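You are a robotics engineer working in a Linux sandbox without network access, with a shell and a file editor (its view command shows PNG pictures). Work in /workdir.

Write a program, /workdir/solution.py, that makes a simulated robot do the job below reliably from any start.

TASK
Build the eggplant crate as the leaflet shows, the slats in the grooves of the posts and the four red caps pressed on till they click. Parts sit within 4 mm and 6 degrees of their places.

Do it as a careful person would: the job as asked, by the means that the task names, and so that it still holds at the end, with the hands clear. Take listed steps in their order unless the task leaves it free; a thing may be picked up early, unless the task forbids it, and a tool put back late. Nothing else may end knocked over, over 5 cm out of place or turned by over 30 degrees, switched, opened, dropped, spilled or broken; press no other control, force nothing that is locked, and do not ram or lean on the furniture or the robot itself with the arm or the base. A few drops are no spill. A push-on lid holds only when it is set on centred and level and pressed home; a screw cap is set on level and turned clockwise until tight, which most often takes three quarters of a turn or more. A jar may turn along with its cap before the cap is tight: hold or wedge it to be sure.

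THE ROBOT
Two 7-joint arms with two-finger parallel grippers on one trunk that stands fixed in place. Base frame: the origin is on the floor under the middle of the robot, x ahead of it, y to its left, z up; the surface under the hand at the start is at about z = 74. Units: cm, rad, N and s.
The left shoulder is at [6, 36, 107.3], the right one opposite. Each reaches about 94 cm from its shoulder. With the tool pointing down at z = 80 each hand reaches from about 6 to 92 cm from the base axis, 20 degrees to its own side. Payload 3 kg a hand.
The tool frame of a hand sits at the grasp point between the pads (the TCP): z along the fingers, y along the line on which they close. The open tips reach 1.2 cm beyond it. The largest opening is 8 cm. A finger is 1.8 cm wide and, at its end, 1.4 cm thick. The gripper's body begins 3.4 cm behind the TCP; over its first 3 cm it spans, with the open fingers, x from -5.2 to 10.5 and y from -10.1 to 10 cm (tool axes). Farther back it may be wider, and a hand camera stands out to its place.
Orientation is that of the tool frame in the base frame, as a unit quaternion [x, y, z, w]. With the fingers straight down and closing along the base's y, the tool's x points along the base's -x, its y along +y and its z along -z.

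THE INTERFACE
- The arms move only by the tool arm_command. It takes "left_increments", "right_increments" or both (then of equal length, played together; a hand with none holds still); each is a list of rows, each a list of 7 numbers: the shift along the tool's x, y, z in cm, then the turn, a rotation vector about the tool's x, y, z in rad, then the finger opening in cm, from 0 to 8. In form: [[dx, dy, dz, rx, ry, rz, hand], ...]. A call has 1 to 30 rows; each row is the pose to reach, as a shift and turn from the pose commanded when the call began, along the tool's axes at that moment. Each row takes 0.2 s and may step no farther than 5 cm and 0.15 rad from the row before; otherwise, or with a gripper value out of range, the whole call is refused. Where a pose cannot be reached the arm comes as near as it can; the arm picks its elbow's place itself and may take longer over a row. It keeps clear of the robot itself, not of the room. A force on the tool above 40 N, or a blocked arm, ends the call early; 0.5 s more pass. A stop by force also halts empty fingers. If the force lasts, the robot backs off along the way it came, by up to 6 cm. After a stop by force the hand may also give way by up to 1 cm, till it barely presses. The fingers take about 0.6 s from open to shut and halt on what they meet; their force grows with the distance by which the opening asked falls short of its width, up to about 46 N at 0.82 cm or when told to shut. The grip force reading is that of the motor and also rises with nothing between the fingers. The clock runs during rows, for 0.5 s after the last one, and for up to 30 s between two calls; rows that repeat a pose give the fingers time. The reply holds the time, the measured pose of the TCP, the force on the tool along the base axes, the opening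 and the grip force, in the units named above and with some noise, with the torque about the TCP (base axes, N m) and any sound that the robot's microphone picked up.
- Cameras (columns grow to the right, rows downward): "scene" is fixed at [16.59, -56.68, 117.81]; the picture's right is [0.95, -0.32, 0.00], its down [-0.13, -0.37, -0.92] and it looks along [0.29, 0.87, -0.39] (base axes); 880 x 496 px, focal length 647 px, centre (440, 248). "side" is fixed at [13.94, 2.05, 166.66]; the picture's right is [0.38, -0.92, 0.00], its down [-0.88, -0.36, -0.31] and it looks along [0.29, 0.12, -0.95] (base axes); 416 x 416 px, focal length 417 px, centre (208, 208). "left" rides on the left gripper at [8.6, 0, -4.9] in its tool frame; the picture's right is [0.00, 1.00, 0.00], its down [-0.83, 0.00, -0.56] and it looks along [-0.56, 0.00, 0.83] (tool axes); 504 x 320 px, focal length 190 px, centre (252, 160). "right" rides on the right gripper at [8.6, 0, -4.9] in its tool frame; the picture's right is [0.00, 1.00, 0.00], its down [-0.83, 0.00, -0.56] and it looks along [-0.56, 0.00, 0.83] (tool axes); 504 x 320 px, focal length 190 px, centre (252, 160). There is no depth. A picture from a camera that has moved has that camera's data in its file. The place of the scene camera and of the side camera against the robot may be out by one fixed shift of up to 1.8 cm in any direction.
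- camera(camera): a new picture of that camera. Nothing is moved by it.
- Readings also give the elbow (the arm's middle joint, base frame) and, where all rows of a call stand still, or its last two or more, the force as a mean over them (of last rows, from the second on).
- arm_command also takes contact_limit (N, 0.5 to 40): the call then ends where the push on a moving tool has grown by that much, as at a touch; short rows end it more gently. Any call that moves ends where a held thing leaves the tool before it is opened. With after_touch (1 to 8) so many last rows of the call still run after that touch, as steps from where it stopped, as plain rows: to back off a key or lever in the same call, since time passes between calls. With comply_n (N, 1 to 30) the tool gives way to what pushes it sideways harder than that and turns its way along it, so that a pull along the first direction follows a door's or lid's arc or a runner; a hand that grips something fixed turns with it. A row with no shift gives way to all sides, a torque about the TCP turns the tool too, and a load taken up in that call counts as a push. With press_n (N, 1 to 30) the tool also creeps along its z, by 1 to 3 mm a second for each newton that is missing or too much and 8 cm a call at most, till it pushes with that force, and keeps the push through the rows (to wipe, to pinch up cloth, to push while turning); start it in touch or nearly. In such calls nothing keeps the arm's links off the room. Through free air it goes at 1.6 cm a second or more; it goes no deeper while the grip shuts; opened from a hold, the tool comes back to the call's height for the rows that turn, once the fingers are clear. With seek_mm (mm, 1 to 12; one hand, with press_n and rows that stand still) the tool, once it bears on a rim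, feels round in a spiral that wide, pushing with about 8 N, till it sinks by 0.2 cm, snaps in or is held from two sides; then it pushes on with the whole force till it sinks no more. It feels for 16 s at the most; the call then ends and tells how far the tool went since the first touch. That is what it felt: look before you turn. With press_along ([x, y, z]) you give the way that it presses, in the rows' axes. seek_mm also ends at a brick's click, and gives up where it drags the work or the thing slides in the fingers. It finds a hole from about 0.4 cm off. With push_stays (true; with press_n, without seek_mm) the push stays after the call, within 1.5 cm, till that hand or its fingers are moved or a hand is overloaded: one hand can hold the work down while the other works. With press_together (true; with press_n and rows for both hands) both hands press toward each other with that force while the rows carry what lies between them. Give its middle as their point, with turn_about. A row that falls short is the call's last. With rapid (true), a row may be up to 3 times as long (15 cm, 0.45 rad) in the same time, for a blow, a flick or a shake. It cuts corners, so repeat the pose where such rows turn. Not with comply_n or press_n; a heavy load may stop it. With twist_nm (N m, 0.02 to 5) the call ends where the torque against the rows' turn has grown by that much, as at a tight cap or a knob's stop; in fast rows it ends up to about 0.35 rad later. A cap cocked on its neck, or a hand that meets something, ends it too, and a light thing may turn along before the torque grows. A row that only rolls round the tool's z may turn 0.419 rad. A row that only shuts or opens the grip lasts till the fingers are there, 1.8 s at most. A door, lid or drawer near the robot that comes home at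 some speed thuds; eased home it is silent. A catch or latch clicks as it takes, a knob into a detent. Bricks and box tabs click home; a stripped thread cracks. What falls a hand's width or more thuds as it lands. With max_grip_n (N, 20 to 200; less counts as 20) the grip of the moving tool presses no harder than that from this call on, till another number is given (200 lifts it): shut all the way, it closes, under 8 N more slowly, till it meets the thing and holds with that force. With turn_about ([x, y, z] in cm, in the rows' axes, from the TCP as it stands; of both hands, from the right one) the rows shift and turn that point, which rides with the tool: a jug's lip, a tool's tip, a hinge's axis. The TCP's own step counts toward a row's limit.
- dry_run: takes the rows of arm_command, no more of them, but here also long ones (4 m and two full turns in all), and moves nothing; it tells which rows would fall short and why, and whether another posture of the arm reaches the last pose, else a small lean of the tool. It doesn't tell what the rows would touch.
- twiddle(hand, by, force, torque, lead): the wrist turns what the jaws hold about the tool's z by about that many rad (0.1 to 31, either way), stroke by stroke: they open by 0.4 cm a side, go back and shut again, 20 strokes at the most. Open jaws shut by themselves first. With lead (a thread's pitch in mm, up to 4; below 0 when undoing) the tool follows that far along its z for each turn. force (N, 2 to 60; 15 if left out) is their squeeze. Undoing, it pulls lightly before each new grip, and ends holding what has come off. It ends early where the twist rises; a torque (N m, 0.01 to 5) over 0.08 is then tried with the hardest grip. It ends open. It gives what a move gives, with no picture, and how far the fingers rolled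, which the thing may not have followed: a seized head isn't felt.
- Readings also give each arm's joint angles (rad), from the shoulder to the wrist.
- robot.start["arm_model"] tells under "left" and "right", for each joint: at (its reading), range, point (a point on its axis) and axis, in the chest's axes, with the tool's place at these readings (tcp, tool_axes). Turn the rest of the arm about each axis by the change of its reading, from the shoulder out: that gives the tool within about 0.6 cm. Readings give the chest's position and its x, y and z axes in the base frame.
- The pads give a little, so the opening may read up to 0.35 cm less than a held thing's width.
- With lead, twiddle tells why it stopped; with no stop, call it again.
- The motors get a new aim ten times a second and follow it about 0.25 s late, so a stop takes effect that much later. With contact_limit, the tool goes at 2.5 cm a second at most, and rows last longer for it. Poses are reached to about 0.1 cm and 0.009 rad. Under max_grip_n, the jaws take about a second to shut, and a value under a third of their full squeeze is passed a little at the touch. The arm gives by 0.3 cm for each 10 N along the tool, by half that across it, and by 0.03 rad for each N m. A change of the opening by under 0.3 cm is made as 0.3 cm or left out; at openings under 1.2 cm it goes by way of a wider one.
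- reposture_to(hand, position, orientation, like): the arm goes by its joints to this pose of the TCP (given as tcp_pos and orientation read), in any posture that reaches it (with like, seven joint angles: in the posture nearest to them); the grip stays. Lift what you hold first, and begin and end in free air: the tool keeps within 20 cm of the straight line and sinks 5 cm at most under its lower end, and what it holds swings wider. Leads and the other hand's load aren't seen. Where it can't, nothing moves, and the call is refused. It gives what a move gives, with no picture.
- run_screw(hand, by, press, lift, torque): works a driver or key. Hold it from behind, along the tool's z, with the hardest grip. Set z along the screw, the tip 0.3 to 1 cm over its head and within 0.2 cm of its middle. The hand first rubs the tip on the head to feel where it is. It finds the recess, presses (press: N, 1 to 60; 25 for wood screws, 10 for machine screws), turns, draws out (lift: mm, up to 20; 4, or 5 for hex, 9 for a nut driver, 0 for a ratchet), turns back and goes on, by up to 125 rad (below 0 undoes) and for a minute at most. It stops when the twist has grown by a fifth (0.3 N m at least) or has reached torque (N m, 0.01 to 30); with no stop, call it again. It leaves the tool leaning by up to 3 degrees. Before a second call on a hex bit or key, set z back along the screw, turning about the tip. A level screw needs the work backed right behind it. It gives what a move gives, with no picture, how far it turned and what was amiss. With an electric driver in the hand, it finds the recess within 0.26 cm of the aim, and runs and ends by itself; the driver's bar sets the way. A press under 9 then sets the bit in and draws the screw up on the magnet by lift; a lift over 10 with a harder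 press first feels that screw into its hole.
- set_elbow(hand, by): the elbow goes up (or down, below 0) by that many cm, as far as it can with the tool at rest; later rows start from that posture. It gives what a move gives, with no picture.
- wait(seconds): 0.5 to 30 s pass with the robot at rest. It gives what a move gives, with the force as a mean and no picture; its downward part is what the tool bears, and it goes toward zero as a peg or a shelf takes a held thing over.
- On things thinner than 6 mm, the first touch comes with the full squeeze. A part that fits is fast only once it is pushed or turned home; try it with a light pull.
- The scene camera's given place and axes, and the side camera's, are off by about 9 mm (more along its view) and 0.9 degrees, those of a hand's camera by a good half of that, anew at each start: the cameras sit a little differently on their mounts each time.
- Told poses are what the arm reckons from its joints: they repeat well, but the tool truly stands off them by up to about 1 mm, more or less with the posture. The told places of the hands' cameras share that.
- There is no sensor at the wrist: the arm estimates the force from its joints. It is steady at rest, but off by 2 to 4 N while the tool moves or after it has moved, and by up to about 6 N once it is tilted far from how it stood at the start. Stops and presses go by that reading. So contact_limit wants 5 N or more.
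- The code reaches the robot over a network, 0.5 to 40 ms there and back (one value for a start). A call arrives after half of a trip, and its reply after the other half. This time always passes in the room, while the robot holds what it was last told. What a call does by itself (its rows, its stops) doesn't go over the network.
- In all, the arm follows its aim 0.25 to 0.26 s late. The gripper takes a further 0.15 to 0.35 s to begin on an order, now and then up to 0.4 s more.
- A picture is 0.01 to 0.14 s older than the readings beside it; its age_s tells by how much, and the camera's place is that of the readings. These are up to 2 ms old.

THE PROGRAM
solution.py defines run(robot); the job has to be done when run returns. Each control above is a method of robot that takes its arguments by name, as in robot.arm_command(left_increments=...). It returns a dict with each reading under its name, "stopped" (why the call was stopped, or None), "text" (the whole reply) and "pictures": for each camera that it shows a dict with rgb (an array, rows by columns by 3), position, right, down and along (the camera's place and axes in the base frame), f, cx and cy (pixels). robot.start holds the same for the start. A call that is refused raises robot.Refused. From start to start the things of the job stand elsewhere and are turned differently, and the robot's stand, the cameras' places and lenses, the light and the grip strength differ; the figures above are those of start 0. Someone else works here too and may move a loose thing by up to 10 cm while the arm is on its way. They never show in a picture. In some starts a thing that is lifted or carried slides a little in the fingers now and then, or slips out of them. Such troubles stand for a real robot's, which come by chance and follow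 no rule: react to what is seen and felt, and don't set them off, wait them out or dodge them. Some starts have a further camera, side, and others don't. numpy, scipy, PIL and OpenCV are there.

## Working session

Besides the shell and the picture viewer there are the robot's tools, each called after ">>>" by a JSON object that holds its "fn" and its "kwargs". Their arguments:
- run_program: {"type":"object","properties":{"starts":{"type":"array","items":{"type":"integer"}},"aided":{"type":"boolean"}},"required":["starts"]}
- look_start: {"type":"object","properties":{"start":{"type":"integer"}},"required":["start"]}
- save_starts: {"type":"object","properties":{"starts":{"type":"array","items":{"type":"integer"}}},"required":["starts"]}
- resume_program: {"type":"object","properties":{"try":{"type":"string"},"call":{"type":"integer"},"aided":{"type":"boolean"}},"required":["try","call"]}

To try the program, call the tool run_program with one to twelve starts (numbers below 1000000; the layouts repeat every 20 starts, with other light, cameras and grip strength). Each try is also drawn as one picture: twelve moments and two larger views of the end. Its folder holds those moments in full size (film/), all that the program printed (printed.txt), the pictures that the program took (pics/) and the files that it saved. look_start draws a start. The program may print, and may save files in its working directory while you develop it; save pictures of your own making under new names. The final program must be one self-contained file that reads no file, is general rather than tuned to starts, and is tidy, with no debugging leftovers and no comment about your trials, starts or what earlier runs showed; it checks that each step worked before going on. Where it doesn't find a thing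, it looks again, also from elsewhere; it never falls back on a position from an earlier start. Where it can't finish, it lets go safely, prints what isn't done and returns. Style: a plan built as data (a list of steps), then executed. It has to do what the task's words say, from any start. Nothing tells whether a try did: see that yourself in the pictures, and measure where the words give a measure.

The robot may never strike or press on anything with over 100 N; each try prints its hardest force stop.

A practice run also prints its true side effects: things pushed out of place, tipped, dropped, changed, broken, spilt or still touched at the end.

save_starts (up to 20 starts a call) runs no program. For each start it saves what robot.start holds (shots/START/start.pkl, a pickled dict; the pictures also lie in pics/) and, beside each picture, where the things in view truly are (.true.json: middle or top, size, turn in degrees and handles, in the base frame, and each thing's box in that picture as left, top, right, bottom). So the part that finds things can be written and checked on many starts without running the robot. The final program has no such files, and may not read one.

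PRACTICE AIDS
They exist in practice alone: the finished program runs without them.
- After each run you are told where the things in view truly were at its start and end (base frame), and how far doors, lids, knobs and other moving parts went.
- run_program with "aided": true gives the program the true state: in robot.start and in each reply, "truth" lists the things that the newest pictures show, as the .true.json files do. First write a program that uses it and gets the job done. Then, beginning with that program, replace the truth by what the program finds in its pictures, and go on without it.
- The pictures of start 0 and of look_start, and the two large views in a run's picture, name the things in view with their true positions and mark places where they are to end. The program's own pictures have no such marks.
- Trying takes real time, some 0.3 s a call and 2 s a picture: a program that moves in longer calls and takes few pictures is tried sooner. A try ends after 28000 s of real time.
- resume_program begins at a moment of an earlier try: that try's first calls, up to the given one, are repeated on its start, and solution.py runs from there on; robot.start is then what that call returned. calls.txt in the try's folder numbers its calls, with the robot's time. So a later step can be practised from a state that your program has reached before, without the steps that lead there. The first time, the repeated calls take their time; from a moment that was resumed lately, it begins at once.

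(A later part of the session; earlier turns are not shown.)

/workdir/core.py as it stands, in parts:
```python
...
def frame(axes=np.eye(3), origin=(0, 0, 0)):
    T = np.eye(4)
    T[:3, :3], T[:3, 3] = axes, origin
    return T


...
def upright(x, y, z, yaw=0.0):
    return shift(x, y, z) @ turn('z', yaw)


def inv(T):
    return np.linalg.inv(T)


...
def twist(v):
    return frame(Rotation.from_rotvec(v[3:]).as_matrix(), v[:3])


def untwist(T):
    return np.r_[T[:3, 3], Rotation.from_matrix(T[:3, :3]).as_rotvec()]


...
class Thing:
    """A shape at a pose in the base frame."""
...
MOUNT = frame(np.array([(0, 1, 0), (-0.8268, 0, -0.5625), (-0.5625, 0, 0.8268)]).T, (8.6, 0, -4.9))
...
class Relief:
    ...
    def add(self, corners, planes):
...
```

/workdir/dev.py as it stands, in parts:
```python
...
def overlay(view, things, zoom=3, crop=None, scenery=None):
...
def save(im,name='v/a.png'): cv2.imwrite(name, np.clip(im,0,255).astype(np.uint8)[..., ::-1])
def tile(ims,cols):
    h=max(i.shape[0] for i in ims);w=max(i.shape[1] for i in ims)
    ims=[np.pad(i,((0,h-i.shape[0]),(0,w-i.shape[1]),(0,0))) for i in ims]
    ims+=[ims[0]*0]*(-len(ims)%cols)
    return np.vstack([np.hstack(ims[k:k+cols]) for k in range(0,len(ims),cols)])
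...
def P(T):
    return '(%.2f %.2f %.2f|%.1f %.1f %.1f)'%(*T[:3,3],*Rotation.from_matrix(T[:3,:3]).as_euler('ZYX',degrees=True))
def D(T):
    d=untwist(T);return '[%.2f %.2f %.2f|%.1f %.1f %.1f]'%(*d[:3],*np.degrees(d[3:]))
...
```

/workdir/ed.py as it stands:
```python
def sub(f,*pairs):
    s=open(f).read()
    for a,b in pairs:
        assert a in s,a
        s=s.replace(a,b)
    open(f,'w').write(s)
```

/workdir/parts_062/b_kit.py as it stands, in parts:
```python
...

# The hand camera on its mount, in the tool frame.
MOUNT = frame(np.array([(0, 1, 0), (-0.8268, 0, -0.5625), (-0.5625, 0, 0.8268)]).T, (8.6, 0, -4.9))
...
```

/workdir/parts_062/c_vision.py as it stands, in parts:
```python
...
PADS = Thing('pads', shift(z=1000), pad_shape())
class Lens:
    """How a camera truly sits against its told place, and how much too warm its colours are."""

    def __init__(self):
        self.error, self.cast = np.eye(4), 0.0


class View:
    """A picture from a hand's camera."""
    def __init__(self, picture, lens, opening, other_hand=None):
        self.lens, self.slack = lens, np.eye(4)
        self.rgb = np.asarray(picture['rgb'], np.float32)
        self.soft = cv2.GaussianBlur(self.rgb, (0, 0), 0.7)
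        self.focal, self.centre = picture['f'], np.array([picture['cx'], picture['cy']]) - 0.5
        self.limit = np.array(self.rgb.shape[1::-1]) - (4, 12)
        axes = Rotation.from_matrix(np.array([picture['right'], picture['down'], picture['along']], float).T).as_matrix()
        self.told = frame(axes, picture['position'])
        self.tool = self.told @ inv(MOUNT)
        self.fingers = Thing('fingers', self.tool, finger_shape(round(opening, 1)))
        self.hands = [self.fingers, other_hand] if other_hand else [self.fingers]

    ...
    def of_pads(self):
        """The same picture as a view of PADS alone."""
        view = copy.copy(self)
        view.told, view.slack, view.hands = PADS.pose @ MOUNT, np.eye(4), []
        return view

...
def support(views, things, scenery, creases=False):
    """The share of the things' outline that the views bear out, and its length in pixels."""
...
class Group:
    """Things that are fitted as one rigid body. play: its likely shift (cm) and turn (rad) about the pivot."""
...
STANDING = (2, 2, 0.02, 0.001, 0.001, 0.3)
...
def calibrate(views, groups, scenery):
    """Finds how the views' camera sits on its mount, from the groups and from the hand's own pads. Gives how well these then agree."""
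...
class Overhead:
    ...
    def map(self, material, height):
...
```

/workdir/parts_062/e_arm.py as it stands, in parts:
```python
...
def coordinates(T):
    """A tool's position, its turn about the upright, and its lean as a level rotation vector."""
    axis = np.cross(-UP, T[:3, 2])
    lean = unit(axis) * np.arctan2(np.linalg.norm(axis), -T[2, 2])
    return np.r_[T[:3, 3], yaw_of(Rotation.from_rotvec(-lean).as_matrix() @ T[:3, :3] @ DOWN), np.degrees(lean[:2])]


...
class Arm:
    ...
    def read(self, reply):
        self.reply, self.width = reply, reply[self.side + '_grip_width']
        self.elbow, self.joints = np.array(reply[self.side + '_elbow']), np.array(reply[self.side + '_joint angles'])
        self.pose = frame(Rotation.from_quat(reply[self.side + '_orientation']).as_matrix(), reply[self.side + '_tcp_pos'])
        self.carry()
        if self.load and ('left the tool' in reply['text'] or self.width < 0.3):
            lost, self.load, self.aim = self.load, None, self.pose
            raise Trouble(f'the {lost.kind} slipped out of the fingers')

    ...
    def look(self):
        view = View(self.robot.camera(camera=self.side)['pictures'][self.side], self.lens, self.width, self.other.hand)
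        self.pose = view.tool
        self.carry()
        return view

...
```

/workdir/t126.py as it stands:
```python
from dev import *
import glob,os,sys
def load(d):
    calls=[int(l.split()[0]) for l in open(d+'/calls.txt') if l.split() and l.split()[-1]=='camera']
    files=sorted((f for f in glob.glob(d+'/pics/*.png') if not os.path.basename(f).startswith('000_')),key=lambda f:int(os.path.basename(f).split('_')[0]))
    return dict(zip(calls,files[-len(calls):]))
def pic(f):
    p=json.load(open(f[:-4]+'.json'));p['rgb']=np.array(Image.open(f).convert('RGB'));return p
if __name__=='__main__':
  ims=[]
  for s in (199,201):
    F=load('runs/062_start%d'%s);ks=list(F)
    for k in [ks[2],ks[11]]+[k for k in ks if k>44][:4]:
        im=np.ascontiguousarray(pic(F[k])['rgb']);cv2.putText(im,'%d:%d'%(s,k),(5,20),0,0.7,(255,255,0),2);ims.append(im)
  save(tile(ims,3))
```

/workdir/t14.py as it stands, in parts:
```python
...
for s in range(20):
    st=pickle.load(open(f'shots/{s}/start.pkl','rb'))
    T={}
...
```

```bash
cd /workdir; cat > t129.py <<'E'
from dev import *
def rep(name,st):
    out=[]
    for side in ('left','right'):
        p=st['pictures'][side]
        T=frame(Rotation.from_quat(st[side+'_orientation']).as_matrix(),st[side+'_tcp_pos'])
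        C=frame(np.array([p['right'],p['down'],p['along']]).T,p['position'])
        out.append(D(inv(MOUNT)@inv(T)@C))
    print(name,*out)
for d in sorted(glob.glob('shots/*'),key=lambda d:int(d.split('/')[1])):
    rep(d,pickle.load(open(d+'/start.pkl','rb')))
E
python t129.py | head -70; grep -n "MOUNT\|\.tool\b\|View(" parts/*.py | cut -c1-190; sed -n 95,215p parts/e_arm.py
```

```text
shots/0 [0.04 -0.01 -0.02|-0.0 -0.0 0.0] [0.00 0.01 0.11|-0.1 -0.1 0.1]
shots/1 [-0.02 -0.03 0.01|0.0 -0.0 -0.1] [0.05 -0.02 0.06|-0.0 -0.0 -0.1]
shots/2 [-0.02 -0.04 -0.03|0.0 -0.0 0.0] [0.04 -0.04 0.03|0.0 -0.0 0.0]
shots/3 [-0.02 0.03 0.03|0.0 -0.1 0.0] [-0.03 -0.09 0.02|0.0 -0.1 -0.0]
shots/4 [0.02 -0.04 -0.06|0.0 -0.0 -0.0] [0.09 -0.06 0.08|0.0 -0.0 0.1]
shots/5 [-0.03 0.06 0.00|0.1 0.0 0.0] [-0.04 -0.12 0.05|0.0 0.0 -0.1]
shots/6 [0.02 0.00 0.01|0.0 0.0 0.1] [0.00 0.03 0.08|0.1 -0.0 0.1]
shots/7 [0.00 -0.04 -0.05|-0.0 0.0 -0.1] [0.06 -0.06 0.08|-0.1 0.0 -0.1]
shots/8 [-0.03 -0.04 -0.01|-0.0 0.1 0.0] [0.09 -0.06 0.07|-0.0 0.0 -0.0]
shots/9 [-0.02 -0.07 -0.04|0.0 -0.0 -0.0] [0.05 -0.04 0.07|-0.0 -0.0 -0.0]
shots/10 [0.06 0.01 0.02|0.0 -0.0 -0.1] [-0.01 -0.00 0.07|0.0 -0.1 -0.0]
shots/11 [0.06 -0.05 -0.01|0.0 -0.1 -0.0] [-0.02 0.00 0.12|-0.0 -0.0 -0.1]
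shots/12 [0.03 0.01 0.01|0.1 0.1 0.0] [-0.02 0.02 0.05|0.1 0.1 0.0]
shots/13 [-0.05 0.01 0.02|-0.0 0.1 0.1] [-0.01 -0.07 0.03|-0.0 -0.0 0.1]
shots/14 [-0.05 -0.01 0.00|0.0 -0.1 -0.0] [0.00 -0.03 0.05|0.0 -0.0 -0.0]
shots/15 [-0.06 -0.01 -0.02|0.1 0.1 -0.0] [0.01 -0.10 0.06|0.0 0.0 0.0]
shots/16 [0.08 0.05 -0.00|0.0 0.0 0.0] [-0.00 0.00 0.10|-0.0 -0.1 0.1]
shots/17 [0.01 -0.04 -0.01|-0.1 -0.1 -0.0] [0.05 -0.01 0.07|-0.1 -0.1 -0.1]
shots/18 [-0.04 -0.02 -0.00|-0.0 -0.1 -0.0] [0.03 -0.06 0.03|0.0 -0.1 -0.1]
shots/19 [0.01 -0.02 -0.05|0.1 -0.0 0.0] [0.03 -0.01 0.05|0.0 -0.1 0.0]
shots/199 [0.05 -0.03 0.70|0.1 0.1 0.0] [0.01 -0.01 0.10|0.1 0.0 0.0]
shots/201 [0.00 -0.44 0.06|0.1 -0.0 0.0] [-0.04 -0.01 0.07|0.0 -0.0 0.0]
parts/b_kit.py:112:MOUNT = frame(np.array([(0, 1, 0), (-0.8268, 0, -0.5625), (-0.5625, 0, 0.8268)]).T, (8.6, 0, -4.9))
parts/c_vision.py:26:        self.tool = self.told @ inv(MOUNT)
parts/c_vision.py:27:        self.fingers = Thing('fingers', self.tool, finger_shape(round(opening, 1)))
parts/c_vision.py:37:        view.told, view.slack, view.hands = PADS.pose @ MOUNT, np.eye(4), []
parts/e_arm.py:136:        self.tool, self.wall = chest @ frame(np.transpose(model['tool_axes']), model['tcp']), wall
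parts/e_arm.py:145:        T = T @ self.tool
parts/e_arm.py:248:        view = View(self.robot.camera(camera=self.side)['pictures'][self.side], self.lens, self.width, self.other.hand)
parts/e_arm.py:249:        self.pose = view.tool
parts/f_plan.py:27:        self.tool, self.approach, self.width, self.opening = tool, nudge @ tool, width, round(opening, 1)
parts/f_plan.py:208:        self.tool, corners = VICE @ turn('z', roll), SHAPES[kind].corners
parts/f_plan.py:209:        pose = self.tool @ turn('y', -90) @ shift(corners[:, 0].max() - 1.0, 0, -corners[:, 2].max() / 2)
parts/f_plan.py:211:        self.hand = cKDTree(apply(self.tool, hand_skin(2.6)))
parts/g_job.py:107:        goal = shift(*(point - apply(axes @ MOUNT, (0, 0, distance)))) @ axes
parts/g_job.py:125:            pose = shift(*(load.middle - 1.5 * UP - apply(axes @ MOUNT, (0, 0, distance)))) @ axes
parts/g_job.py:209:            self.best_of([own, side], [part], [own.tool @ slide @ arm.hold for slide in slides], play, (4, 3, 2), 8, pivot)
parts/g_job.py:211:        arm.hold = inv(own.tool) @ part.pose
parts/g_job.py:446:        best, yaw, corners = Choice(limit), coordinates(part.pose @ grip.tool)[3], hand_shape(round(grip.width + 1.2, 1)).corners
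parts/g_job.py:450:                put = pose @ twirl @ grip.tool
parts/g_job.py:469:                cost, held = burden + grip.cost + tightness(relief, apply(take, hand_skin(grip.opening))), take @ inv(grip.tool)
parts/g_job.py:471:                    cost += tightness(relief, apply(righted(held) @ grip.tool, hand_skin(grip.width))) / 3 if lean_of(held) < 13 else np.inf
parts/g_job.py:472:                if cost < best.cost and part.shape.depth(apply(grip.tool, BODY_SKIN)).max() < -0.4:
parts/g_job.py:543:        return twist(error * (1, 0, 1, 0, 1, 0)) @ inv(grip.tool)
parts/g_job.py:547:        arm, spot = self.left, apply(part.pose @ grip.tool, [(0, 0, 0)]) * (1, 1, 0) + (0, 0, TABLE + 0.3)
parts/g_job.py:663:        right.go(seat.tool @ shift(z=-12))
parts/g_job.py:666:        right.go(seat.tool @ shift(z=-4), 2.0, opening=2.6)
parts/g_job.py:667:        if not right.go(right.true_to(seat.tool), 0.5, contact_limit=8):
parts/g_job.py:673:        right.load, right.hold = part, inv(seat.tool) @ seat.pose @ twirl
parts/g_job.py:687:                self.misses.append(self.seat_pose(choice.seat) @ choice.twirl @ choice.grip.tool)
parts/g_job.py:698:            return tightness(relief, apply(pose @ grip.tool, hand_skin(grip.opening))) + strain(arm, pose @ grip.tool, 10)
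parts/g_job.py:701:            return all(tightness(there, apply(T, hand_skin(grip.width))) < np.inf for T in line(thing.pose @ grip.tool, goal @ grip.tool, 1.0))
parts/g_job.py:703:        grips = [(grip.cost + cost(grip, thing.pose, here) + self.failed_before(thing.pose @ grip.tool), grip) for grip in GRIPS[thing.kind]]

def coordinates(T):
    """A tool's position, its turn about the upright, and its lean as a level rotation vector."""
    axis = np.cross(-UP, T[:3, 2])
    lean = unit(axis) * np.arctan2(np.linalg.norm(axis), -T[2, 2])
    return np.r_[T[:3, 3], yaw_of(Rotation.from_rotvec(-lean).as_matrix() @ T[:3, :3] @ DOWN), np.degrees(lean[:2])]


def pose_at(c):
    return frame(Rotation.from_rotvec((*c[4:], 0), degrees=True).as_matrix(), c[:3]) @ tool_pose(0, 0, 0, c[3])


def spaced(stops, step):
    """Coordinates on straight lines through the stops, no more than step and 8 degrees apart."""
    moves = np.diff(stops, axis=0)
    rows = np.maximum(np.linalg.norm(moves[:, :3], axis=1) / step, (abs(moves[:, 3]) + np.linalg.norm(moves[:, 4:], axis=1)) / 8)
    rows = np.r_[0, np.cumsum(rows + 1e-6)]
    marks = np.linspace(0, rows[-1], int(rows[-1]) + 2)
    return np.array([np.interp(marks, rows, column) for column in np.transpose(stops)]).T


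def line(start, goal, step=4.0):
    a, b = coordinates(start), coordinates(goal)
    b[3] = a[3] + wrap(b[3] - a[3])
    return [pose_at(c) for c in spaced([a, b], step)[1:]]


def arch(heights):
    """The lowest arch over a row of heights."""
    k = np.arange(len(heights))
    corners = sorted(i for i in ConvexHull(np.c_[[*k, 0, k[-1]], [*heights, 0, 0]]).vertices if i < len(k))
    return np.interp(k, corners, np.take(heights, corners))


class Chain:
    """An arm's joints, to foresee how they will follow the tool."""

    def __init__(self, start, side, wall):
        model, chest = start['arm_model'][side], frame(np.transpose(start['chest axes']), start['chest position'])
        self.zero, (self.low, self.high) = np.array(model['at']), np.transpose(model['range'])
        self.points, self.axes = apply(chest, model['point']), unit(model['axis'] @ chest[:3, :3].T)
        self.tool, self.wall = chest @ frame(np.transpose(model['tool_axes']), model['tcp']), wall

    def stand(self, joints):
        """The tool's pose, the elbow's place, and how the tool shifts (m) and turns with each joint."""
        T, points, axes = np.eye(4), [], []
        for R, point, axis in zip(Rotation.from_rotvec(self.axes * (joints - self.zero)[:, None]).as_matrix(), self.points, self.axes):
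            points.append(apply(T, point))
            axes.append(T[:3, :3] @ axis)
            T = T @ frame(R, point - R @ point)
        T = T @ self.tool
        return T, points[3], np.c_[np.cross(axes, T[:3, 3] - points) / 100, axes].T

    def reach(self, joints, goal):
        """The nearest joint angles that bring the tool to the goal."""
        for _ in range(2):
            T, _, slopes = self.stand(joints)
            miss = np.r_[(goal - T)[:3, 3] / 100, untwist(goal @ inv(T))[3:]]
            joints = joints + slopes.T @ np.linalg.solve(slopes @ slopes.T + 1e-5 * np.eye(6), miss)
        return joints

    def postures(self, joints, poses):
        """The joint angles at each of the poses in turn."""
        return itertools.islice(itertools.accumulate(poses, self.reach, initial=joints), 1, None)

    def wall_room(self, joints):
        """1 or more with the elbow well clear of the wall, 0 near it."""
        return (self.wall[2] - self.stand(joints)[1][:2] @ self.wall[:2] - 12.6) / 3

    def clear_of_wall(self, joints, poses):
        """The first of the poses, as far as they keep the elbow off the wall."""
        least = min(self.wall_room(joints) - 0.05, -0.07)
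        return poses[:sum(1 for _ in itertools.takewhile(lambda now: self.wall_room(now) > least, self.postures(joints, poses)))]

    def elbow_room(self, joints):
        """1 or more with the elbow well clear of the wall and the trunk, 0 near either."""
        elbow = self.stand(joints)[1]
        return min(self.wall_room(joints), (abs(elbow[1]) + max(elbow[0], 0) - 18) / 5)

    def comfort(self, joints):
        """1 or more in an easy posture, 0 near a joint's end, with the wrist straight, or without room for the elbow."""
        return min((np.minimum(joints - self.low, self.high - joints).min() - 0.04) / 0.2, (joints[3] - 0.55) / 0.2,
                   (abs(joints[5]) - 0.08) / 0.2, self.elbow_room(joints))

    def least_comfort(self, joints, poses):
        """The least comfort on the way through the poses, not counting the way out of an awkward start."""
        start, least = self.comfort(joints), 1.0
        for T, now in zip(poses, map(self.comfort, self.postures(joints, poses))):
            start = max(start, min(now, 1.0))
            least = min(least, now if now < start - 0.1 or T is poses[-1] else 1.0)
            if least < 0:
                break
        return least

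    def swings(self, joints):
        """Ways to swing the elbow with the tool at rest, as lists of postures, the shortest first."""
        yield []
        (tool, start, slopes), least, ways = self.stand(joints), min(self.elbow_room(joints), 0.2), []
        for way in np.outer(SIGNS, np.linalg.svd(slopes)[2][-1]):
            now, mark, postures = joints, start, []
            for _ in range(26):
                now = self.reach(now + 0.15 * way, tool)
                _, elbow, slopes = self.stand(now)
                free = np.linalg.svd(slopes)[2][-1]
                way = free * np.sign(free @ way)
                if (np.clip(now, self.low, self.high) != now).any() or self.elbow_room(now) < least or len(postures) > 7:
                    break
                if np.linalg.norm(elbow - mark) > 3.5:
                    mark, postures = elbow, postures + [now]
                    ways += [postures] * (len(postures) in (1, 2, 4, 6, 8))
        yield from sorted(ways, key=len)


Route = namedtuple('Route', 'lift swing poses')


class Arm:
    UPPER_ARM, FOREARM, WRIST_DROP, WRIST_OFFSET = 32.66, 39.28, 20.7, 8.8

    def __init__(self, robot, side, wall):
        self.robot, self.side, self.sign = robot, side, 1 if side == 'left' else -1
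```

```bash
cd /workdir; sed -n 213,300p parts/e_arm.py; ls -d runs/*/tape.pkl | tail -12; cat > t130.py <<'E'
from dev import *
import sys
for d in sorted(glob.glob('runs/*/tape.pkl'))[-14:]:
    st,tape=pickle.load(open(d,'rb'))
    def M(r,side):
        p=r['pictures'][side]
        T=frame(Rotation.from_quat(r[side+'_orientation']).as_matrix(),r[side+'_tcp_pos'])
        C=frame(np.array([p['right'],p['down'],p['along']]).T,p['position'])
        x=untwist(inv(MOUNT)@inv(T)@C);return np.r_[x[:3],np.degrees(x[3:])]
    for side in ('left','right'):
        try:
            a=np.array([M(t[2],side) for t in tape if t[0]=='camera' and t[1]['camera']==side])
            print(d[5:20],side,len(a),'start',M(st,side).round(2) if side in st.get('pictures',{}) else None,'mean',a.mean(0).round(2),'sd',a.std(0).round(2))
        except Exception as e: print(d,side,repr(e)[:100])
E
python t130.py 2>&1 | cut -c1-220
```

```text
    def __init__(self, robot, side, wall):
        self.robot, self.side, self.sign = robot, side, 1 if side == 'left' else -1
        self.chain, self.lens = Chain(robot.start, side, wall), Lens()
        self.load, self.hold, self.other = None, np.eye(4), None
        self.read(robot.start)
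        self.aim, self.opening, self.heard = self.pose, min(self.width, 8.0), ''
        self.trail, self.came_from = [], self.pose

    def read(self, reply):
        self.reply, self.width = reply, reply[self.side + '_grip_width']
        self.elbow, self.joints = np.array(reply[self.side + '_elbow']), np.array(reply[self.side + '_joint angles'])
        self.pose = frame(Rotation.from_quat(reply[self.side + '_orientation']).as_matrix(), reply[self.side + '_tcp_pos'])
        self.carry()
        if self.load and ('left the tool' in reply['text'] or self.width < 0.3):
            lost, self.load, self.aim = self.load, None, self.pose
            raise Trouble(f'the {lost.kind} slipped out of the fingers')

    def carry(self):
        if self.load:
            self.load.pose = self.pose @ self.hold

    @property
    def hand(self):
        return Thing('hand', self.pose, hand_shape(round(self.width, 1)))

    @property
    def clicked(self):
        return 'snap' in self.heard or 'click' in self.heard

    @property
    def downward(self):
        return (-self.aim[2, :3]).tolist()

    def look(self):
        view = View(self.robot.camera(camera=self.side)['pictures'][self.side], self.lens, self.width, self.other.hand)
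        self.pose = view.tool
        self.carry()
        return view

    def ease(self, T):
        """A quick guess at how well the arm gets to this pose with its elbow up: 1 with ease, 0 at its limit."""
        z = T[:3, 2]
        hub = T[:3, 3] - self.WRIST_DROP * z - self.chain.points[0]
        forearm = hub * (1, 1, 0)
        for _ in range(3):
            outward = unit(forearm - (forearm @ z) * z)
            wrist = hub - self.WRIST_OFFSET * outward
            reach, way = np.linalg.norm(wrist), unit(wrist)
            dip = np.arccos(np.clip((reach ** 2 + self.FOREARM ** 2 - self.UPPER_ARM ** 2) / (2 * reach * self.FOREARM), -1, 1)) + 0.21
            forearm = way * np.cos(dip) - unit(UP - way[2] * way) * np.sin(dip)
        low, high = self.chain.low[6], self.chain.high[6]
        roll = self.sign * np.arctan2(-outward @ T[:3, 1], -outward @ T[:3, 0])
        spare = (high - low) / 2 - abs((roll - (low + high) / 2 + np.pi) % (2 * np.pi) - np.pi)
        forearm_turn = np.arccos(np.clip(unit(np.cross(UP, way)) @ unit(np.cross(forearm, z)), -1, 1))
        to_other_base = np.linalg.norm((hub + self.chain.points[0] - self.other.chain.points[0])[:2])
        return min((reach - 22.0) / 4, (70.5 - reach) / 4, (np.arccos(forearm @ z) - 0.2) / 0.3, (spare - 0.2) / 0.5,
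                   (self.chain.high[4] - forearm_turn) / 0.3, (to_other_base - 22.0) / 4, 1.0)

    def rows(self, poses):
        """The poses as the robot takes them; a turn that passes half a circle goes on growing."""
        rows = np.array([untwist(inv(self.aim) @ T) for T in poses])
        for before, row in zip(rows[:, 3:], rows[1:, 3:]):
            if np.linalg.norm(row - before) > np.pi:
                row -= 2 * np.pi * unit(row)
        return {self.side + '_increments': [[*row, float(self.opening)] for row in rows.tolist()]}

    def allows(self, poses):
        """Whether the robot itself sees nothing against these poses."""
        return 'every row is in reach' in self.robot.dry_run(**self.rows(poses[::-1 - len(poses) // 30][::-1]))['text']

    def move(self, poses, opening=None, **options):
        """Goes through the poses. False if the arm stopped short."""
        self.opening, self.heard = self.opening if opening is None else opening, ''
        poses = list(poses) + [poses[-1]] * 2
        while poses:
            count = 28 if len(poses) > 30 else 30
            wanted, poses = poses[:count], poses[count:]
            batch = self.chain.clear_of_wall(self.joints, wanted) or [self.aim]
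            self.read(self.robot.arm_command(**self.rows(batch), **options))
            self.trail += [self.aim] + batch[:np.argmin([sum(apart(T, self.pose)) for T in batch])]
            self.heard += ' '.join(text for text in self.reply['text'].splitlines() if text.startswith('heard'))
            distance, angle = apart(batch[-1], self.pose)
            short = self.reply['stopped'] or 'out of reach' in self.reply['text'] or len(batch) < len(wanted)
            self.aim = self.pose if short or (not poses and (distance > 0.3 or angle > 1.0)) else batch[-1]
            if short:
                return False
        return True
runs/050_start176/tape.pkl
runs/051_start173/tape.pkl
runs/052_start173/tape.pkl
runs/053_start173/tape.pkl
runs/054_start173/tape.pkl
runs/055_start16/tape.pkl
runs/057_start182/tape.pkl
runs/057_start189/tape.pkl
runs/057_start193/tape.pkl
runs/058_start193/tape.pkl
runs/059_start193/tape.pkl
runs/060_start193/tape.pkl
/workdir/t130.py:13: RuntimeWarning: Mean of empty slice.
  print(d[5:20],side,len(a),'start',M(st,side).round(2) if side in st.get('pictures',{}) else None,'mean',a.mean(0).round(2),'sd',a.std(0).round(2))
numpy/_core/_methods.py:144: RuntimeWarning: invalid value encountered in scalar divide
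  ret = ret.dtype.type(ret / rcount)
numpy/_core/_methods.py:222: RuntimeWarning: Degrees of freedom <= 0 for slice
  ret = _var(a, axis=axis, dtype=dtype, out=out, ddof=ddof,
numpy/_core/_methods.py:180: RuntimeWarning: invalid value encountered in divide
  arrmean = um.true_divide(arrmean, div, out=arrmean,
numpy/_core/_methods.py:214: RuntimeWarning: invalid value encountered in scalar divide
  ret = ret.dtype.type(ret / rcount)
runs/049_start16/tape.pkl left KeyError('left_orientation')
049_start16/tap right 0 start None mean nan sd nan
runs/050_start173/tape.pkl left KeyError('left_orientation')
runs/050_start173/tape.pkl right KeyError('right_orientation')
runs/050_start176/tape.pkl left KeyError('left_orientation')
runs/050_start176/tape.pkl right KeyError('right_orientation')
runs/051_start173/tape.pkl left KeyError('left_orientation')
runs/051_start173/tape.pkl right KeyError('right_orientation')
runs/052_start173/tape.pkl left KeyError('left_orientation')
runs/052_start173/tape.pkl right KeyError('right_orientation')
runs/053_start173/tape.pkl left KeyError('left_orientation')
runs/053_start173/tape.pkl right KeyError('right_orientation')
runs/054_start173/tape.pkl left KeyError('left_orientation')
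runs/054_start173/tape.pkl right KeyError('right_orientation')
055_start16/tap left 0 start [-0.07 -0.01 -0.01  0.02 -0.03  0.03] mean nan sd nan
055_start16/tap right 0 start None mean nan sd nan
runs/057_start182/tape.pkl left KeyError('left_orientation')
runs/057_start182/tape.pkl right KeyError('right_orientation')
runs/057_start189/tape.pkl left KeyError('left_orientation')
runs/057_start189/tape.pkl right KeyError('right_orientation')
runs/057_start193/tape.pkl left KeyError('left_orientation')
runs/057_start193/tape.pkl right KeyError('right_orientation')
runs/058_start193/tape.pkl left KeyError('left_orientation')
runs/058_start193/tape.pkl right KeyError('right_orientation')
runs/059_start193/tape.pkl left KeyError('left_orientation')
runs/059_start193/tape.pkl right KeyError('right_orientation')
runs/060_start193/tape.pkl left KeyError('left_orientation')
runs/060_start193/tape.pkl right KeyError('right_orientation')
```

```bash
cd /workdir; cat > t130.py <<'E'
from dev import *
import sys,warnings
warnings.simplefilter('ignore')
np.set_printoptions(suppress=True,linewidth=200)
seen=set()
for d in sorted(glob.glob('runs/*/tape.pkl'))[::-1]:
    s=d.split('start')[1].split('/')[0]
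    if s in seen: continue
    st,tape=pickle.load(open(d,'rb'))
    if len(tape)<100: continue
    seen.add(s)
    def M(r,p,side):
        T=frame(Rotation.from_quat(r[side+'_orientation']).as_matrix(),r[side+'_tcp_pos'])
        C=frame(np.array([p['right'],p['down'],p['along']]).T,p['position'])
        x=untwist(inv(MOUNT)@inv(T)@C);return np.r_[x[:3],np.degrees(x[3:])]
    for side in ('left','right'):
        a=[];last=None
        for t in tape:
            if isinstance(t[2],dict) and side+'_orientation' in t[2]: last=t[2]
            if t[0]=='camera' and t[1]['camera']==side and last: a.append(M(last,t[2]['pictures'][side],side))
        a=np.array(a)
        if len(a): print(d[5:18],side,len(a),'start',M(st,st['pictures'][side],side).round(2)[:3] if side in st.get('pictures',{}) else None,'med',np.median(a,0).round(2),'sd',a.std(0).round(2))
    if len(seen)>13: break
print(list(tape[[t[0] for t in tape].index('camera')][2].keys()))
print(tape[[t[0] for t in tape].index('camera')][2]['text'])
E
python t130.py 2>&1 | cut -c1-260
```

```text
060_start193/ left 82 start None med [-0.03 -0.    0.01  0.01  0.   -0.04] sd [0.03 0.03 0.02 0.06 0.04 0.04]
060_start193/ right 21 start None med [ 0.05 -0.04  0.04  0.05  0.02 -0.01] sd [0.02 0.02 0.02 0.04 0.03 0.05]
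057_start189/ left 77 start [0.07 0.07 0.04] med [ 0.04  0.03  0.02  0.03 -0.02  0.06] sd [0.04 0.05 0.03 0.05 0.04 0.05]
057_start189/ right 33 start [-0.12 -0.05  0.11] med [-0.04 -0.11 -0.03 -0.01 -0.06  0.03] sd [0.03 0.02 0.03 0.05 0.04 0.05]
057_start182/ left 80 start [0.05 0.01 0.04] med [ 0.03 -0.    0.    0.03 -0.03  0.08] sd [0.03 0.03 0.02 0.05 0.05 0.05]
057_start182/ right 33 start [-0.01 -0.    0.07] med [-0.04 -0.06  0.01  0.   -0.07  0.06] sd [0.02 0.02 0.02 0.05 0.04 0.05]
052_start173/ left 87 start None med [ 0.03  0.01  0.01  0.05  0.02 -0.02] sd [0.03 0.04 0.02 0.06 0.07 0.05]
052_start173/ right 17 start None med [-0.05 -0.08 -0.02  0.02  0.06  0.07] sd [0.02 0.03 0.04 0.06 0.04 0.03]
050_start176/ left 88 start [0.04 0.05 0.05] med [ 0.02  0.01  0.01 -0.03  0.1  -0.13] sd [0.03 0.03 0.02 0.07 0.07 0.05]
050_start176/ right 33 start [-0.09 -0.03  0.06] med [-0.04 -0.07 -0.01 -0.04  0.13 -0.1 ] sd [0.02 0.02 0.02 0.05 0.06 0.05]
046_start161/ left 51 start None med [ 0.02 -0.   -0.    0.04  0.02 -0.06] sd [0.04 0.03 0.02 0.08 0.05 0.05]
046_start161/ right 4 start None med [-0.06 -0.05  0.04  0.08  0.1   0.05] sd [0.01 0.02 0.01 0.03 0.02 0.04]
042_start165/ left 86 start [0.06 0.02 0.01] med [ 0.05  0.01  0.01  0.02  0.06 -0.02] sd [0.03 0.04 0.02 0.06 0.05 0.05]
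042_start165/ right 33 start [-0.07  0.01  0.11] med [-0.05 -0.09  0.   -0.05  0.04 -0.01] sd [0.02 0.02 0.03 0.04 0.06 0.04]
042_start163/ left 73 start [-0.03  0.08  0.04] med [-0.    0.04  0.02  0.05 -0.02  0.07] sd [0.05 0.03 0.02 0.05 0.06 0.05]
042_start163/ right 33 start [-0.05 -0.08  0.04] med [ 0.03 -0.11 -0.03 -0.01 -0.06  0.07] sd [0.04 0.02 0.03 0.04 0.06 0.04]
040_start155/ left 36 start None med [-0.01  0.03  0.01  0.05  0.01  0.05] sd [0.05 0.03 0.03 0.06 0.06 0.05]
040_start155/ right 3 start None med [ 0.02 -0.09  0.02 -0.04 -0.01  0.09] sd [0.04 0.01 0.04 0.02 0.05 0.05]
039_start150/ left 40 start None med [-0.03 -0.03  0.    0.1  -0.    0.04] sd [0.03 0.04 0.02 0.07 0.06 0.05]
039_start150/ right 5 start None med [-0.01 -0.03  0.08 -0.02  0.02  0.06] sd [0.02 0.02 0.01 0.04 0.05 0.02]
035_start136/ left 56 start None med [ 0.03  0.    0.    0.05 -0.02  0.03] sd [0.03 0.04 0.02 0.06 0.06 0.05]
035_start136/ right 16 start [-0.02 -0.04 -0.  ] med [-0.05 -0.08 -0.01  0.02 -0.    0.05] sd [0.02 0.01 0.03 0.05 0.05 0.04]
033_start145/ left 137 start [-0.01  0.06  0.03] med [ 0.03  0.05  0.01 -0.   -0.06 -0.01] sd [0.04 0.04 0.02 0.07 0.07 0.06]
033_start145/ right 33 start [-0.1  -0.08  0.06] med [-0.02 -0.1  -0.03  0.09 -0.01 -0.02] sd [0.03 0.03 0.03 0.06 0.05 0.05]
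033_start144/ left 110 start [ 0.03 -0.03 -0.02] med [ 0.02 -0.03 -0.    0.01  0.    0.02] sd [0.04 0.03 0.02 0.06 0.04 0.05]
033_start144/ right 34 start [ 0.01 -0.    0.09] med [-0.05 -0.05  0.04  0.01 -0.02 -0.  ] sd [0.02 0.02 0.03 0.05 0.05 0.04]
['stopped', 'text', 'taken', 'truth', 'pictures']
taken
```

>>> {"fn": "save_starts", "kwargs": {"starts": [182,183,184,185,186,187,188,189,190,191,192,193,194,195,196,197,198,200,202,203]}}

```text
shots/182: start.pkl, pics/000_scene.true.json, pics/000_right.true.json, pics/000_left.true.json, pics/000_side.true.json
shots/183: start.pkl, pics/000_scene.true.json, pics/000_right.true.json, pics/000_left.true.json, pics/000_side.true.json
shots/184: start.pkl, pics/000_scene.true.json, pics/000_right.true.json, pics/000_left.true.json, pics/000_side.true.json
shots/185: start.pkl, pics/000_scene.true.json, pics/000_right.true.json, pics/000_left.true.json, pics/000_side.true.json
shots/186: start.pkl, pics/000_scene.true.json, pics/000_right.true.json, pics/000_left.true.json, pics/000_side.true.json
shots/187: start.pkl, pics/000_scene.true.json, pics/000_right.true.json, pics/000_left.true.json, pics/000_side.true.json
shots/188: start.pkl, pics/000_scene.true.json, pics/000_right.true.json, pics/000_left.true.json, pics/000_side.true.json
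shots/189: start.pkl, pics/000_scene.true.json, pics/000_right.true.json, pics/000_left.true.json, pics/000_side.true.json
shots/190: start.pkl, pics/000_scene.true.json, pics/000_right.true.json, pics/000_left.true.json, pics/000_side.true.json
shots/191: start.pkl, pics/000_scene.true.json, pics/000_right.true.json, pics/000_left.true.json, pics/000_side.true.json
shots/192: start.pkl, pics/000_scene.true.json, pics/000_right.true.json, pics/000_left.true.json, pics/000_side.true.json
shots/193: start.pkl, pics/000_scene.true.json, pics/000_right.true.json, pics/000_left.true.json, pics/000_side.true.json
shots/194: start.pkl, pics/000_scene.true.json, pics/000_right.true.json, pics/000_left.true.json, pics/000_side.true.json
shots/195: start.pkl, pics/000_scene.true.json, pics/000_right.true.json, pics/000_left.true.json, pics/000_side.true.json
shots/196: start.pkl, pics/000_scene.true.json, pics/000_right.true.json, pics/000_left.true.json, pics/000_side.true.json
shots/197: start.pkl, pics/000_scene.true.json, pics/000_right.true.json, pics/000_left.true.json, pics/000_side.true.json
shots/198: start.pkl, pics/000_scene.true.json, pics/000_right.true.json, pics/000_left.true.json, pics/000_side.true.json
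shots/200: start.pkl, pics/000_scene.true.json, pics/000_right.true.json, pics/000_left.true.json, pics/000_side.true.json
shots/202: start.pkl, pics/000_scene.true.json, pics/000_right.true.json, pics/000_left.true.json, pics/000_side.true.json
shots/203: start.pkl, pics/000_scene.true.json, pics/000_right.true.json, pics/000_left.true.json, pics/000_side.true.json
```

```bash
cd /workdir; python t129.py | tail -n +21; cat hooks.py | head -90
```

```text
shots/182 [0.05 0.01 0.04|0.0 -0.0 0.1] [-0.01 -0.00 0.07|0.0 -0.0 0.1]
shots/183 [-0.04 0.03 0.01|0.1 0.0 0.0] [0.01 -0.08 0.05|0.1 0.0 0.0]
shots/184 [0.09 -0.01 -0.01|0.1 -0.1 -0.0] [0.04 0.04 0.11|0.0 -0.1 0.0]
shots/185 [0.02 -0.00 -0.02|-0.1 0.0 -0.1] [-0.01 0.01 0.12|0.0 0.0 -0.0]
shots/186 [0.01 0.04 0.01|-0.1 0.1 -0.0] [-0.04 -0.07 0.05|-0.1 -0.0 0.0]
shots/187 [0.10 -0.03 -0.02|-0.2 -0.1 0.0] [-0.02 -0.02 0.11|-0.2 -0.0 0.0]
shots/188 [-0.01 0.06 0.00|0.0 0.0 0.0] [-0.03 -0.07 0.01|-0.0 0.0 0.0]
shots/189 [0.07 0.07 0.04|0.0 0.0 0.1] [-0.12 -0.05 0.11|0.0 0.0 0.1]
shots/190 [-0.03 -0.03 -0.04|0.1 -0.1 0.0] [0.05 -0.07 0.05|0.0 -0.0 -0.0]
shots/191 [0.05 -0.00 -0.01|0.0 -0.0 -0.0] [-0.01 0.00 0.10|0.0 -0.0 -0.1]
shots/192 [-0.06 -0.03 -0.02|0.0 -0.0 0.1] [0.08 -0.09 0.04|-0.0 0.0 0.0]
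shots/193 [-0.06 0.03 -0.03|-0.0 0.0 -0.1] [0.06 -0.09 0.06|-0.0 0.0 -0.0]
shots/194 [-0.02 -0.06 -0.03|-0.1 0.0 0.0] [0.04 -0.06 0.05|-0.0 0.1 -0.1]
shots/195 [-0.02 -0.03 -0.02|0.1 0.0 -0.0] [0.06 -0.04 0.07|0.1 -0.0 -0.1]
shots/196 [0.07 0.03 0.01|0.1 0.0 -0.1] [-0.05 -0.01 0.08|0.1 0.1 -0.1]
shots/197 [0.01 -0.06 -0.03|-0.0 -0.0 -0.0] [0.04 -0.02 0.08|0.0 -0.1 0.0]
shots/198 [-0.02 -0.04 -0.03|0.0 -0.0 0.1] [0.05 -0.09 0.07|0.0 -0.0 0.0]
shots/199 [0.05 -0.03 0.70|0.1 0.1 0.0] [0.01 -0.01 0.10|0.1 0.0 0.0]
shots/200 [0.01 0.03 0.01|0.1 -0.0 0.1] [-0.05 -0.05 0.05|0.2 -0.0 0.1]
shots/201 [0.00 -0.44 0.06|0.1 -0.0 0.0] [-0.04 -0.01 0.07|0.0 -0.0 0.0]
shots/202 [-0.08 0.03 0.01|-0.0 -0.0 -0.1] [0.01 -0.10 0.04|0.0 0.1 -0.0]
shots/203 [0.05 0.04 0.04|-0.0 -0.1 -0.0] [-0.06 -0.01 0.10|0.1 -0.1 0.0]
# ---- development hooks
import pickle, time, traceback, io, zlib
LOG=open('log.txt','w')
def say(*a):
    print(*a,file=LOG,flush=True)
def P(T): 
    import warnings
    with warnings.catch_warnings():
        warnings.simplefilter('ignore');a=Rotation.from_matrix(T[:3,:3]).as_euler('ZYX',degrees=True)
    return '(%.2f %.2f %.2f|%.1f %.1f %.1f)'%(*T[:3,3],*a)
def D(T):
    d=untwist(T);return '[%.2f %.2f %.2f|%.1f %.1f %.1f]'%(*d[:3],*np.degrees(d[3:]))
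class Recorder:
    def __init__(s,robot): s.robot=robot;s.start=robot.start;s.tape=[];s.Refused=getattr(robot,'Refused',Exception)
    def __getattr__(s,name):
        def call(**kw):
            drop=name=='arm_command' and ARMED[0] is not None and 'left_increments' in kw
            if drop:
                rows=kw['left_increments'];k=min(ARMED[0],len(rows)-3);ARMED[0]=None;rows=[list(x) for x in rows[:k+3]]
                for x in rows[k:]: x[6]=JOB[0].left.width+0.45
                kw=dict(kw,left_increments=rows)
            r=getattr(s.robot,name)(**kw)
            if drop: r=dict(r,text=r['text']+'\nINJECTED: the held thing left the tool',left_grip_width=r['left_grip_width'])
            s.tape.append((name,kw,r));return r
        return call
REC=[None];ARMED=[None];DROPS=dict(p={},most=0,salt=0);RNG=[None]
_follow=Arm.follow
def follow(self,poses,opening):
    if self.load and self.side=='left' and DROPS['most']>0 and len(poses)>10 and not JOB[0].__dict__.get('tidying') and RNG[0].random()<DROPS['p'].get(self.load.kind,0):
        DROPS['most']-=1;ARMED[0]=1+int(RNG[0].exponential(3.5)) if RNG[0].random()<0.85 else int(RNG[0].random()*len(poses));say('NOTE drop',self.load.kind,'row',ARMED[0],'of',len(poses))
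    return _follow(self,poses,opening)
Arm.follow=follow
_move=Arm.move
def move(self,poses,opening=None,**kw):
    ok=_move(self,poses,opening,**kw);r=self.reply;s=self.side
    extra=[l for l in r['text'].split('\n') if not l.startswith(('left_','right_','chest','clock','left joints','right joints','hardest','stops so','truth'))]
    say('  #%d %s'%(len(REC[0].tape),s[0]),P(frame(self.pose[:3,:3]@DOWN,self.pose[:3,3])),'err',np.round(self.pose[:3,3]-poses[-1][:3,3],2).tolist(),'w',self.width,'F',r.get(s+'_mean force',r[s+'_ft_force']),'ey %.0f'%r[s+'_elbow'][1],kw or '',' | '.join(extra)[:400])
    return ok
Arm.move=move
_swing=Arm.swing
def swing(self,tool,postures):
    j=self.joints
    try: _swing(self,tool,postures)
    finally: say('  #%d swing'%len(REC[0].tape),self.side,len(postures),j[:3].round(1).tolist(),'->',self.joints[:3].round(1).tolist(),'ey %.0f'%self.elbow[1],'NOTE leant'*('leant' in self.reply['text']))
Arm.swing=swing
_fit=fit
def fit(views,groups,scenery,reaches=(4,3,2,2),lens=None,far=0):
    _fit(views,groups,scenery,reaches,lens,far)
    if QUIET[0]: return
    for g in groups:
        say('     fit #%d'%len(REC[0].tape),g.things[0].kind,len(g.things),'v%d'%len(views),P(g.things[0].pose),'d',D(inv(g.origin)@g.pivot),'sup %.2f %.0f'%support(views,g.things,scenery),'lens '+D(lens.error) if lens else '')
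QUIET=[False]
_best=Job.best_of
def best_of(self,views,thing,poses,*a,**k):
    QUIET[0]=True;r=_best(self,views,thing,poses,*a,**k);QUIET[0]=False
    say('     best',thing[0].kind,P(thing[0].pose),'d',D(inv(poses[0])@thing[0].pose),'%.2f'%r);return r
Job.best_of=best_of
_choose=Job.choose
def choose(self,parts,seats,any_grip=False):
    t=time.time();r=_choose(self,parts,seats,any_grip);self.tidying=any_grip
    if r[1] is None: say('   NOTE choose: none' if any_grip else '   choose: none',[(p.kind,P(p.pose)) for p in parts if any_grip]);return r
    g=r[2];say('   NOTE'*any_grip+'   choose %.1f'%r[0],r.seat.name,'w%.1f'%g.width,'rough'*int(not g.firm),'shallow'*int(g.shallow),r[1].kind,P(r[1].pose),'at',np.round(coordinates(r[1].pose@g.approach),0).astype(int).tolist(),'put',np.round(coordinates(self.seat_pose(r.seat)@r.twirl@g.tool),0).astype(int).tolist(),'open',g.opening,'%.1fs'%(time.time()-t));return r
Job.choose=choose
def wrap_step(name):
    f=getattr(Job,name)
    def g(self,*a,**k):
        if name=='survey' and self.surveyed or name=='fit_part' and a[0].name in self.seated: return f(self,*a,**k)
        say('==',name,*[getattr(x,'name',getattr(x,'kind','')) for x in a],'#%d'%len(REC[0].tape),'t %.0f'%(time.time()-T0));JOB[0]=self
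        n=[i for i,s in enumerate(PLAN0) if s[0]==name and s==(name,*a)]
        if n and n[0] not in STEP: STEP.append(n[0]);dump_state(self,('/tmp/' if type(REC[0].robot).__name__=='Fake' else '')+'state_%02d_call%d.pkl'%(n[0],len(REC[0].tape)+CALL0))
        try:
            r=f(self,*a,**k)
            if name=='take_stock':
                dump_state(self,'stock_call%d.pkl'%(len(REC[0].tape)+CALL0));say('   NOTE stock: missing',self.missing(),'astray',[(p.kind,p.middle.round(1).tolist(),round(lean_of(p.pose))) for p in self.parts if self.astray(p)])
            return r
        except Trouble as e: say('!! Trouble in',name,e);raise
    setattr(Job,name,g)
STEP=[];CALL0=0;RESUME=None;REREAD=False
class PK(pickle.Pickler):
    def persistent_id(s,o):
        if isinstance(o,type) and o.__name__ in ('Thing','Arm','Lens','Chain','Job','Seat','Group','Vice'): return ('c',o.__name__)
        if isinstance(o,Shape): return ('s',[k for k in SHAPES if SHAPES[k] is o][0])
        if isinstance(o,Recorder): return ('r',0)
        if isinstance(o,View): return ('n',0)
class UP_(pickle.Unpickler):
    def persistent_load(s,p): return globals()[p[1]] if p[0]=='c' else SHAPES[p[1]] if p[0]=='s' else REC[0] if p[0]=='r' else None
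def dump_state(job,name):
    with open(name,'wb') as f: PK(f).dump(job)
def load_state(name):
    with open(name,'rb') as f: return UP_(f).load()
```

```bash
cd /workdir; cat > e1.py <<'E'
from ed import sub
sub('parts/c_vision.py',
('''    """How a camera truly sits against its told place, and how much too warm its colours are."""

    def __init__(self):
        self.error, self.cast = np.eye(4), 0.0
''','''    """A camera's told place in the tool frame, how it truly sits against that, and how much too warm its colours are."""

    def __init__(self):
        self.mount, self.error, self.cast, self.readings = MOUNT, np.eye(4), 0.0, []

    def note(self, tool, picture):
        """Takes the told mount as the middle of all readings so far."""
        self.readings.append(untwist(inv(tool @ MOUNT) @ told_pose(picture)))
        self.mount = MOUNT @ twist(np.median(self.readings, axis=0))


def told_pose(picture):
    axes = Rotation.from_matrix(np.array([picture['right'], picture['down'], picture['along']], float).T).as_matrix()
    return frame(axes, picture['position'])
'''),
('''        axes = Rotation.from_matrix(np.array([picture['right'], picture['down'], picture['along']], float).T).as_matrix()
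        self.told = frame(axes, picture['position'])
        self.tool = self.told @ inv(MOUNT)
''','''        self.told = told_pose(picture)
        self.tool = self.told @ inv(lens.mount)
'''),
('PADS.pose @ MOUNT,','PADS.pose @ self.lens.mount,'))
sub('parts/e_arm.py',
('''        view = View(self.robot.camera(camera=self.side)['pictures'][self.side], self.lens, self.width, self.other.hand)
''','''        picture = self.robot.camera(camera=self.side)['pictures'][self.side]
        self.lens.note(self.pose, picture)
        view = View(picture, self.lens, self.width, self.other.hand)
'''))
sub('parts/b_kit.py',('# The hand camera on its mount, in the tool frame.','# About where the hand camera sits, in the tool frame.'))
E
python e1.py; python build.py; cat > t131.py <<'E'
from dev import *
from t126 import load,pic
import sys,time
ims=[]
for s in map(int,sys.argv[1:]):
    d=glob.glob('runs/0[56][62]_start%d'%s)[0]
    st=pickle.load(open('shots/%d/start.pkl'%s,'rb'))
    tr=[t for f in glob.glob('shots/%d/pics/*.true.json'%s) for t in json.load(open(f))['things'] if t['name']=='crate floor'][0]
    F=load(d);ks=list(F)
    for noted in (0,1):
        L=Lens()
        if noted: L.note(frame(Rotation.from_quat(st['left_orientation']).as_matrix(),st['left_tcp_pos']),st['pictures']['left'])
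        vs=[View(pic(F[k]),L,8) for k in ks if 'left' in F[k] and k<32]
        floor=Thing('floor',upright(*tr['centre'][:2],74,tr['yaw']))
        m=calibrate(vs,[Group([floor],STANDING)],[floor])
        pv=[v.of_pads() for v in vs[:4]]
        print(s,noted,'merit %.2f'%m,D(L.error),P(floor.pose),tr['centre'][:2],'floor %.2f pads %.2f'%(support(vs,[floor],[floor],creases=True)[0],support(pv,[PADS],[])[0]))
    ims+= [overlay(pv[0],[PADS],2,(100,170,400,300))]
save(tile(ims,2))
E
python t131.py 199 201 203 187 189 196
```

```text
199 0 merit 0.72 [0.16 0.43 -1.97|-0.5 0.4 0.3] (59.38 14.97 74.00|-88.3 -0.0 -0.0) [59.5, 15.0] floor 0.90 pads 0.13
199 1 merit 0.88 [0.11 0.49 -2.00|-0.4 0.5 0.3] (59.38 14.96 74.02|-88.2 0.0 -0.0) [59.5, 15.0] floor 0.90 pads 0.79
201 0 merit 0.74 [-0.22 1.05 0.92|-0.4 0.6 0.4] (51.09 14.45 73.99|-88.7 -0.0 -0.0) [51.1, 14.4] floor 0.90 pads 0.11
201 1 merit 0.89 [-0.16 1.08 0.86|-0.4 0.5 0.4] (51.10 14.46 74.02|-88.7 -0.0 -0.0) [51.1, 14.4] floor 0.90 pads 0.89
203 0 merit 0.91 [-0.07 -0.33 -1.29|0.1 0.0 -0.2] (58.26 21.55 74.01|-87.3 -0.0 0.0) [58.2, 21.5] floor 0.92 pads 0.87
203 1 merit 0.90 [-0.08 -0.35 -1.28|0.1 0.1 -0.2] (58.26 21.55 74.00|-87.3 -0.0 0.0) [58.2, 21.5] floor 0.92 pads 0.83
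187 0 merit 0.89 [0.19 0.18 0.12|0.1 -0.4 0.3] (52.21 19.43 73.99|178.3 0.1 -0.0) [52.2, 19.3] floor 0.90 pads 0.89
187 1 merit 0.89 [0.10 0.17 0.14|0.1 -0.2 0.3] (52.19 19.41 73.97|178.4 0.1 -0.0) [52.2, 19.3] floor 0.89 pads 0.85
189 0 merit 0.90 [-0.07 -0.12 -0.43|0.0 -0.2 0.2] (69.64 24.87 74.00|-97.5 0.0 0.0) [69.6, 24.8] floor 0.90 pads 0.88
189 1 merit 0.89 [-0.11 -0.15 -0.41|-0.0 -0.2 0.2] (69.63 24.86 73.98|-97.4 0.0 0.0) [69.6, 24.8] floor 0.90 pads 0.71
196 0 merit 0.88 [0.19 0.04 -0.79|0.2 0.1 0.2] (63.27 18.95 74.03|-89.3 0.0 0.0) [63.3, 18.9] floor 0.87 pads 0.91
196 1 merit 0.85 [0.11 0.03 -0.79|0.2 0.2 0.2] (63.26 18.94 74.03|-89.3 0.0 0.0) [63.3, 18.9] floor 0.87 pads 0.81
```

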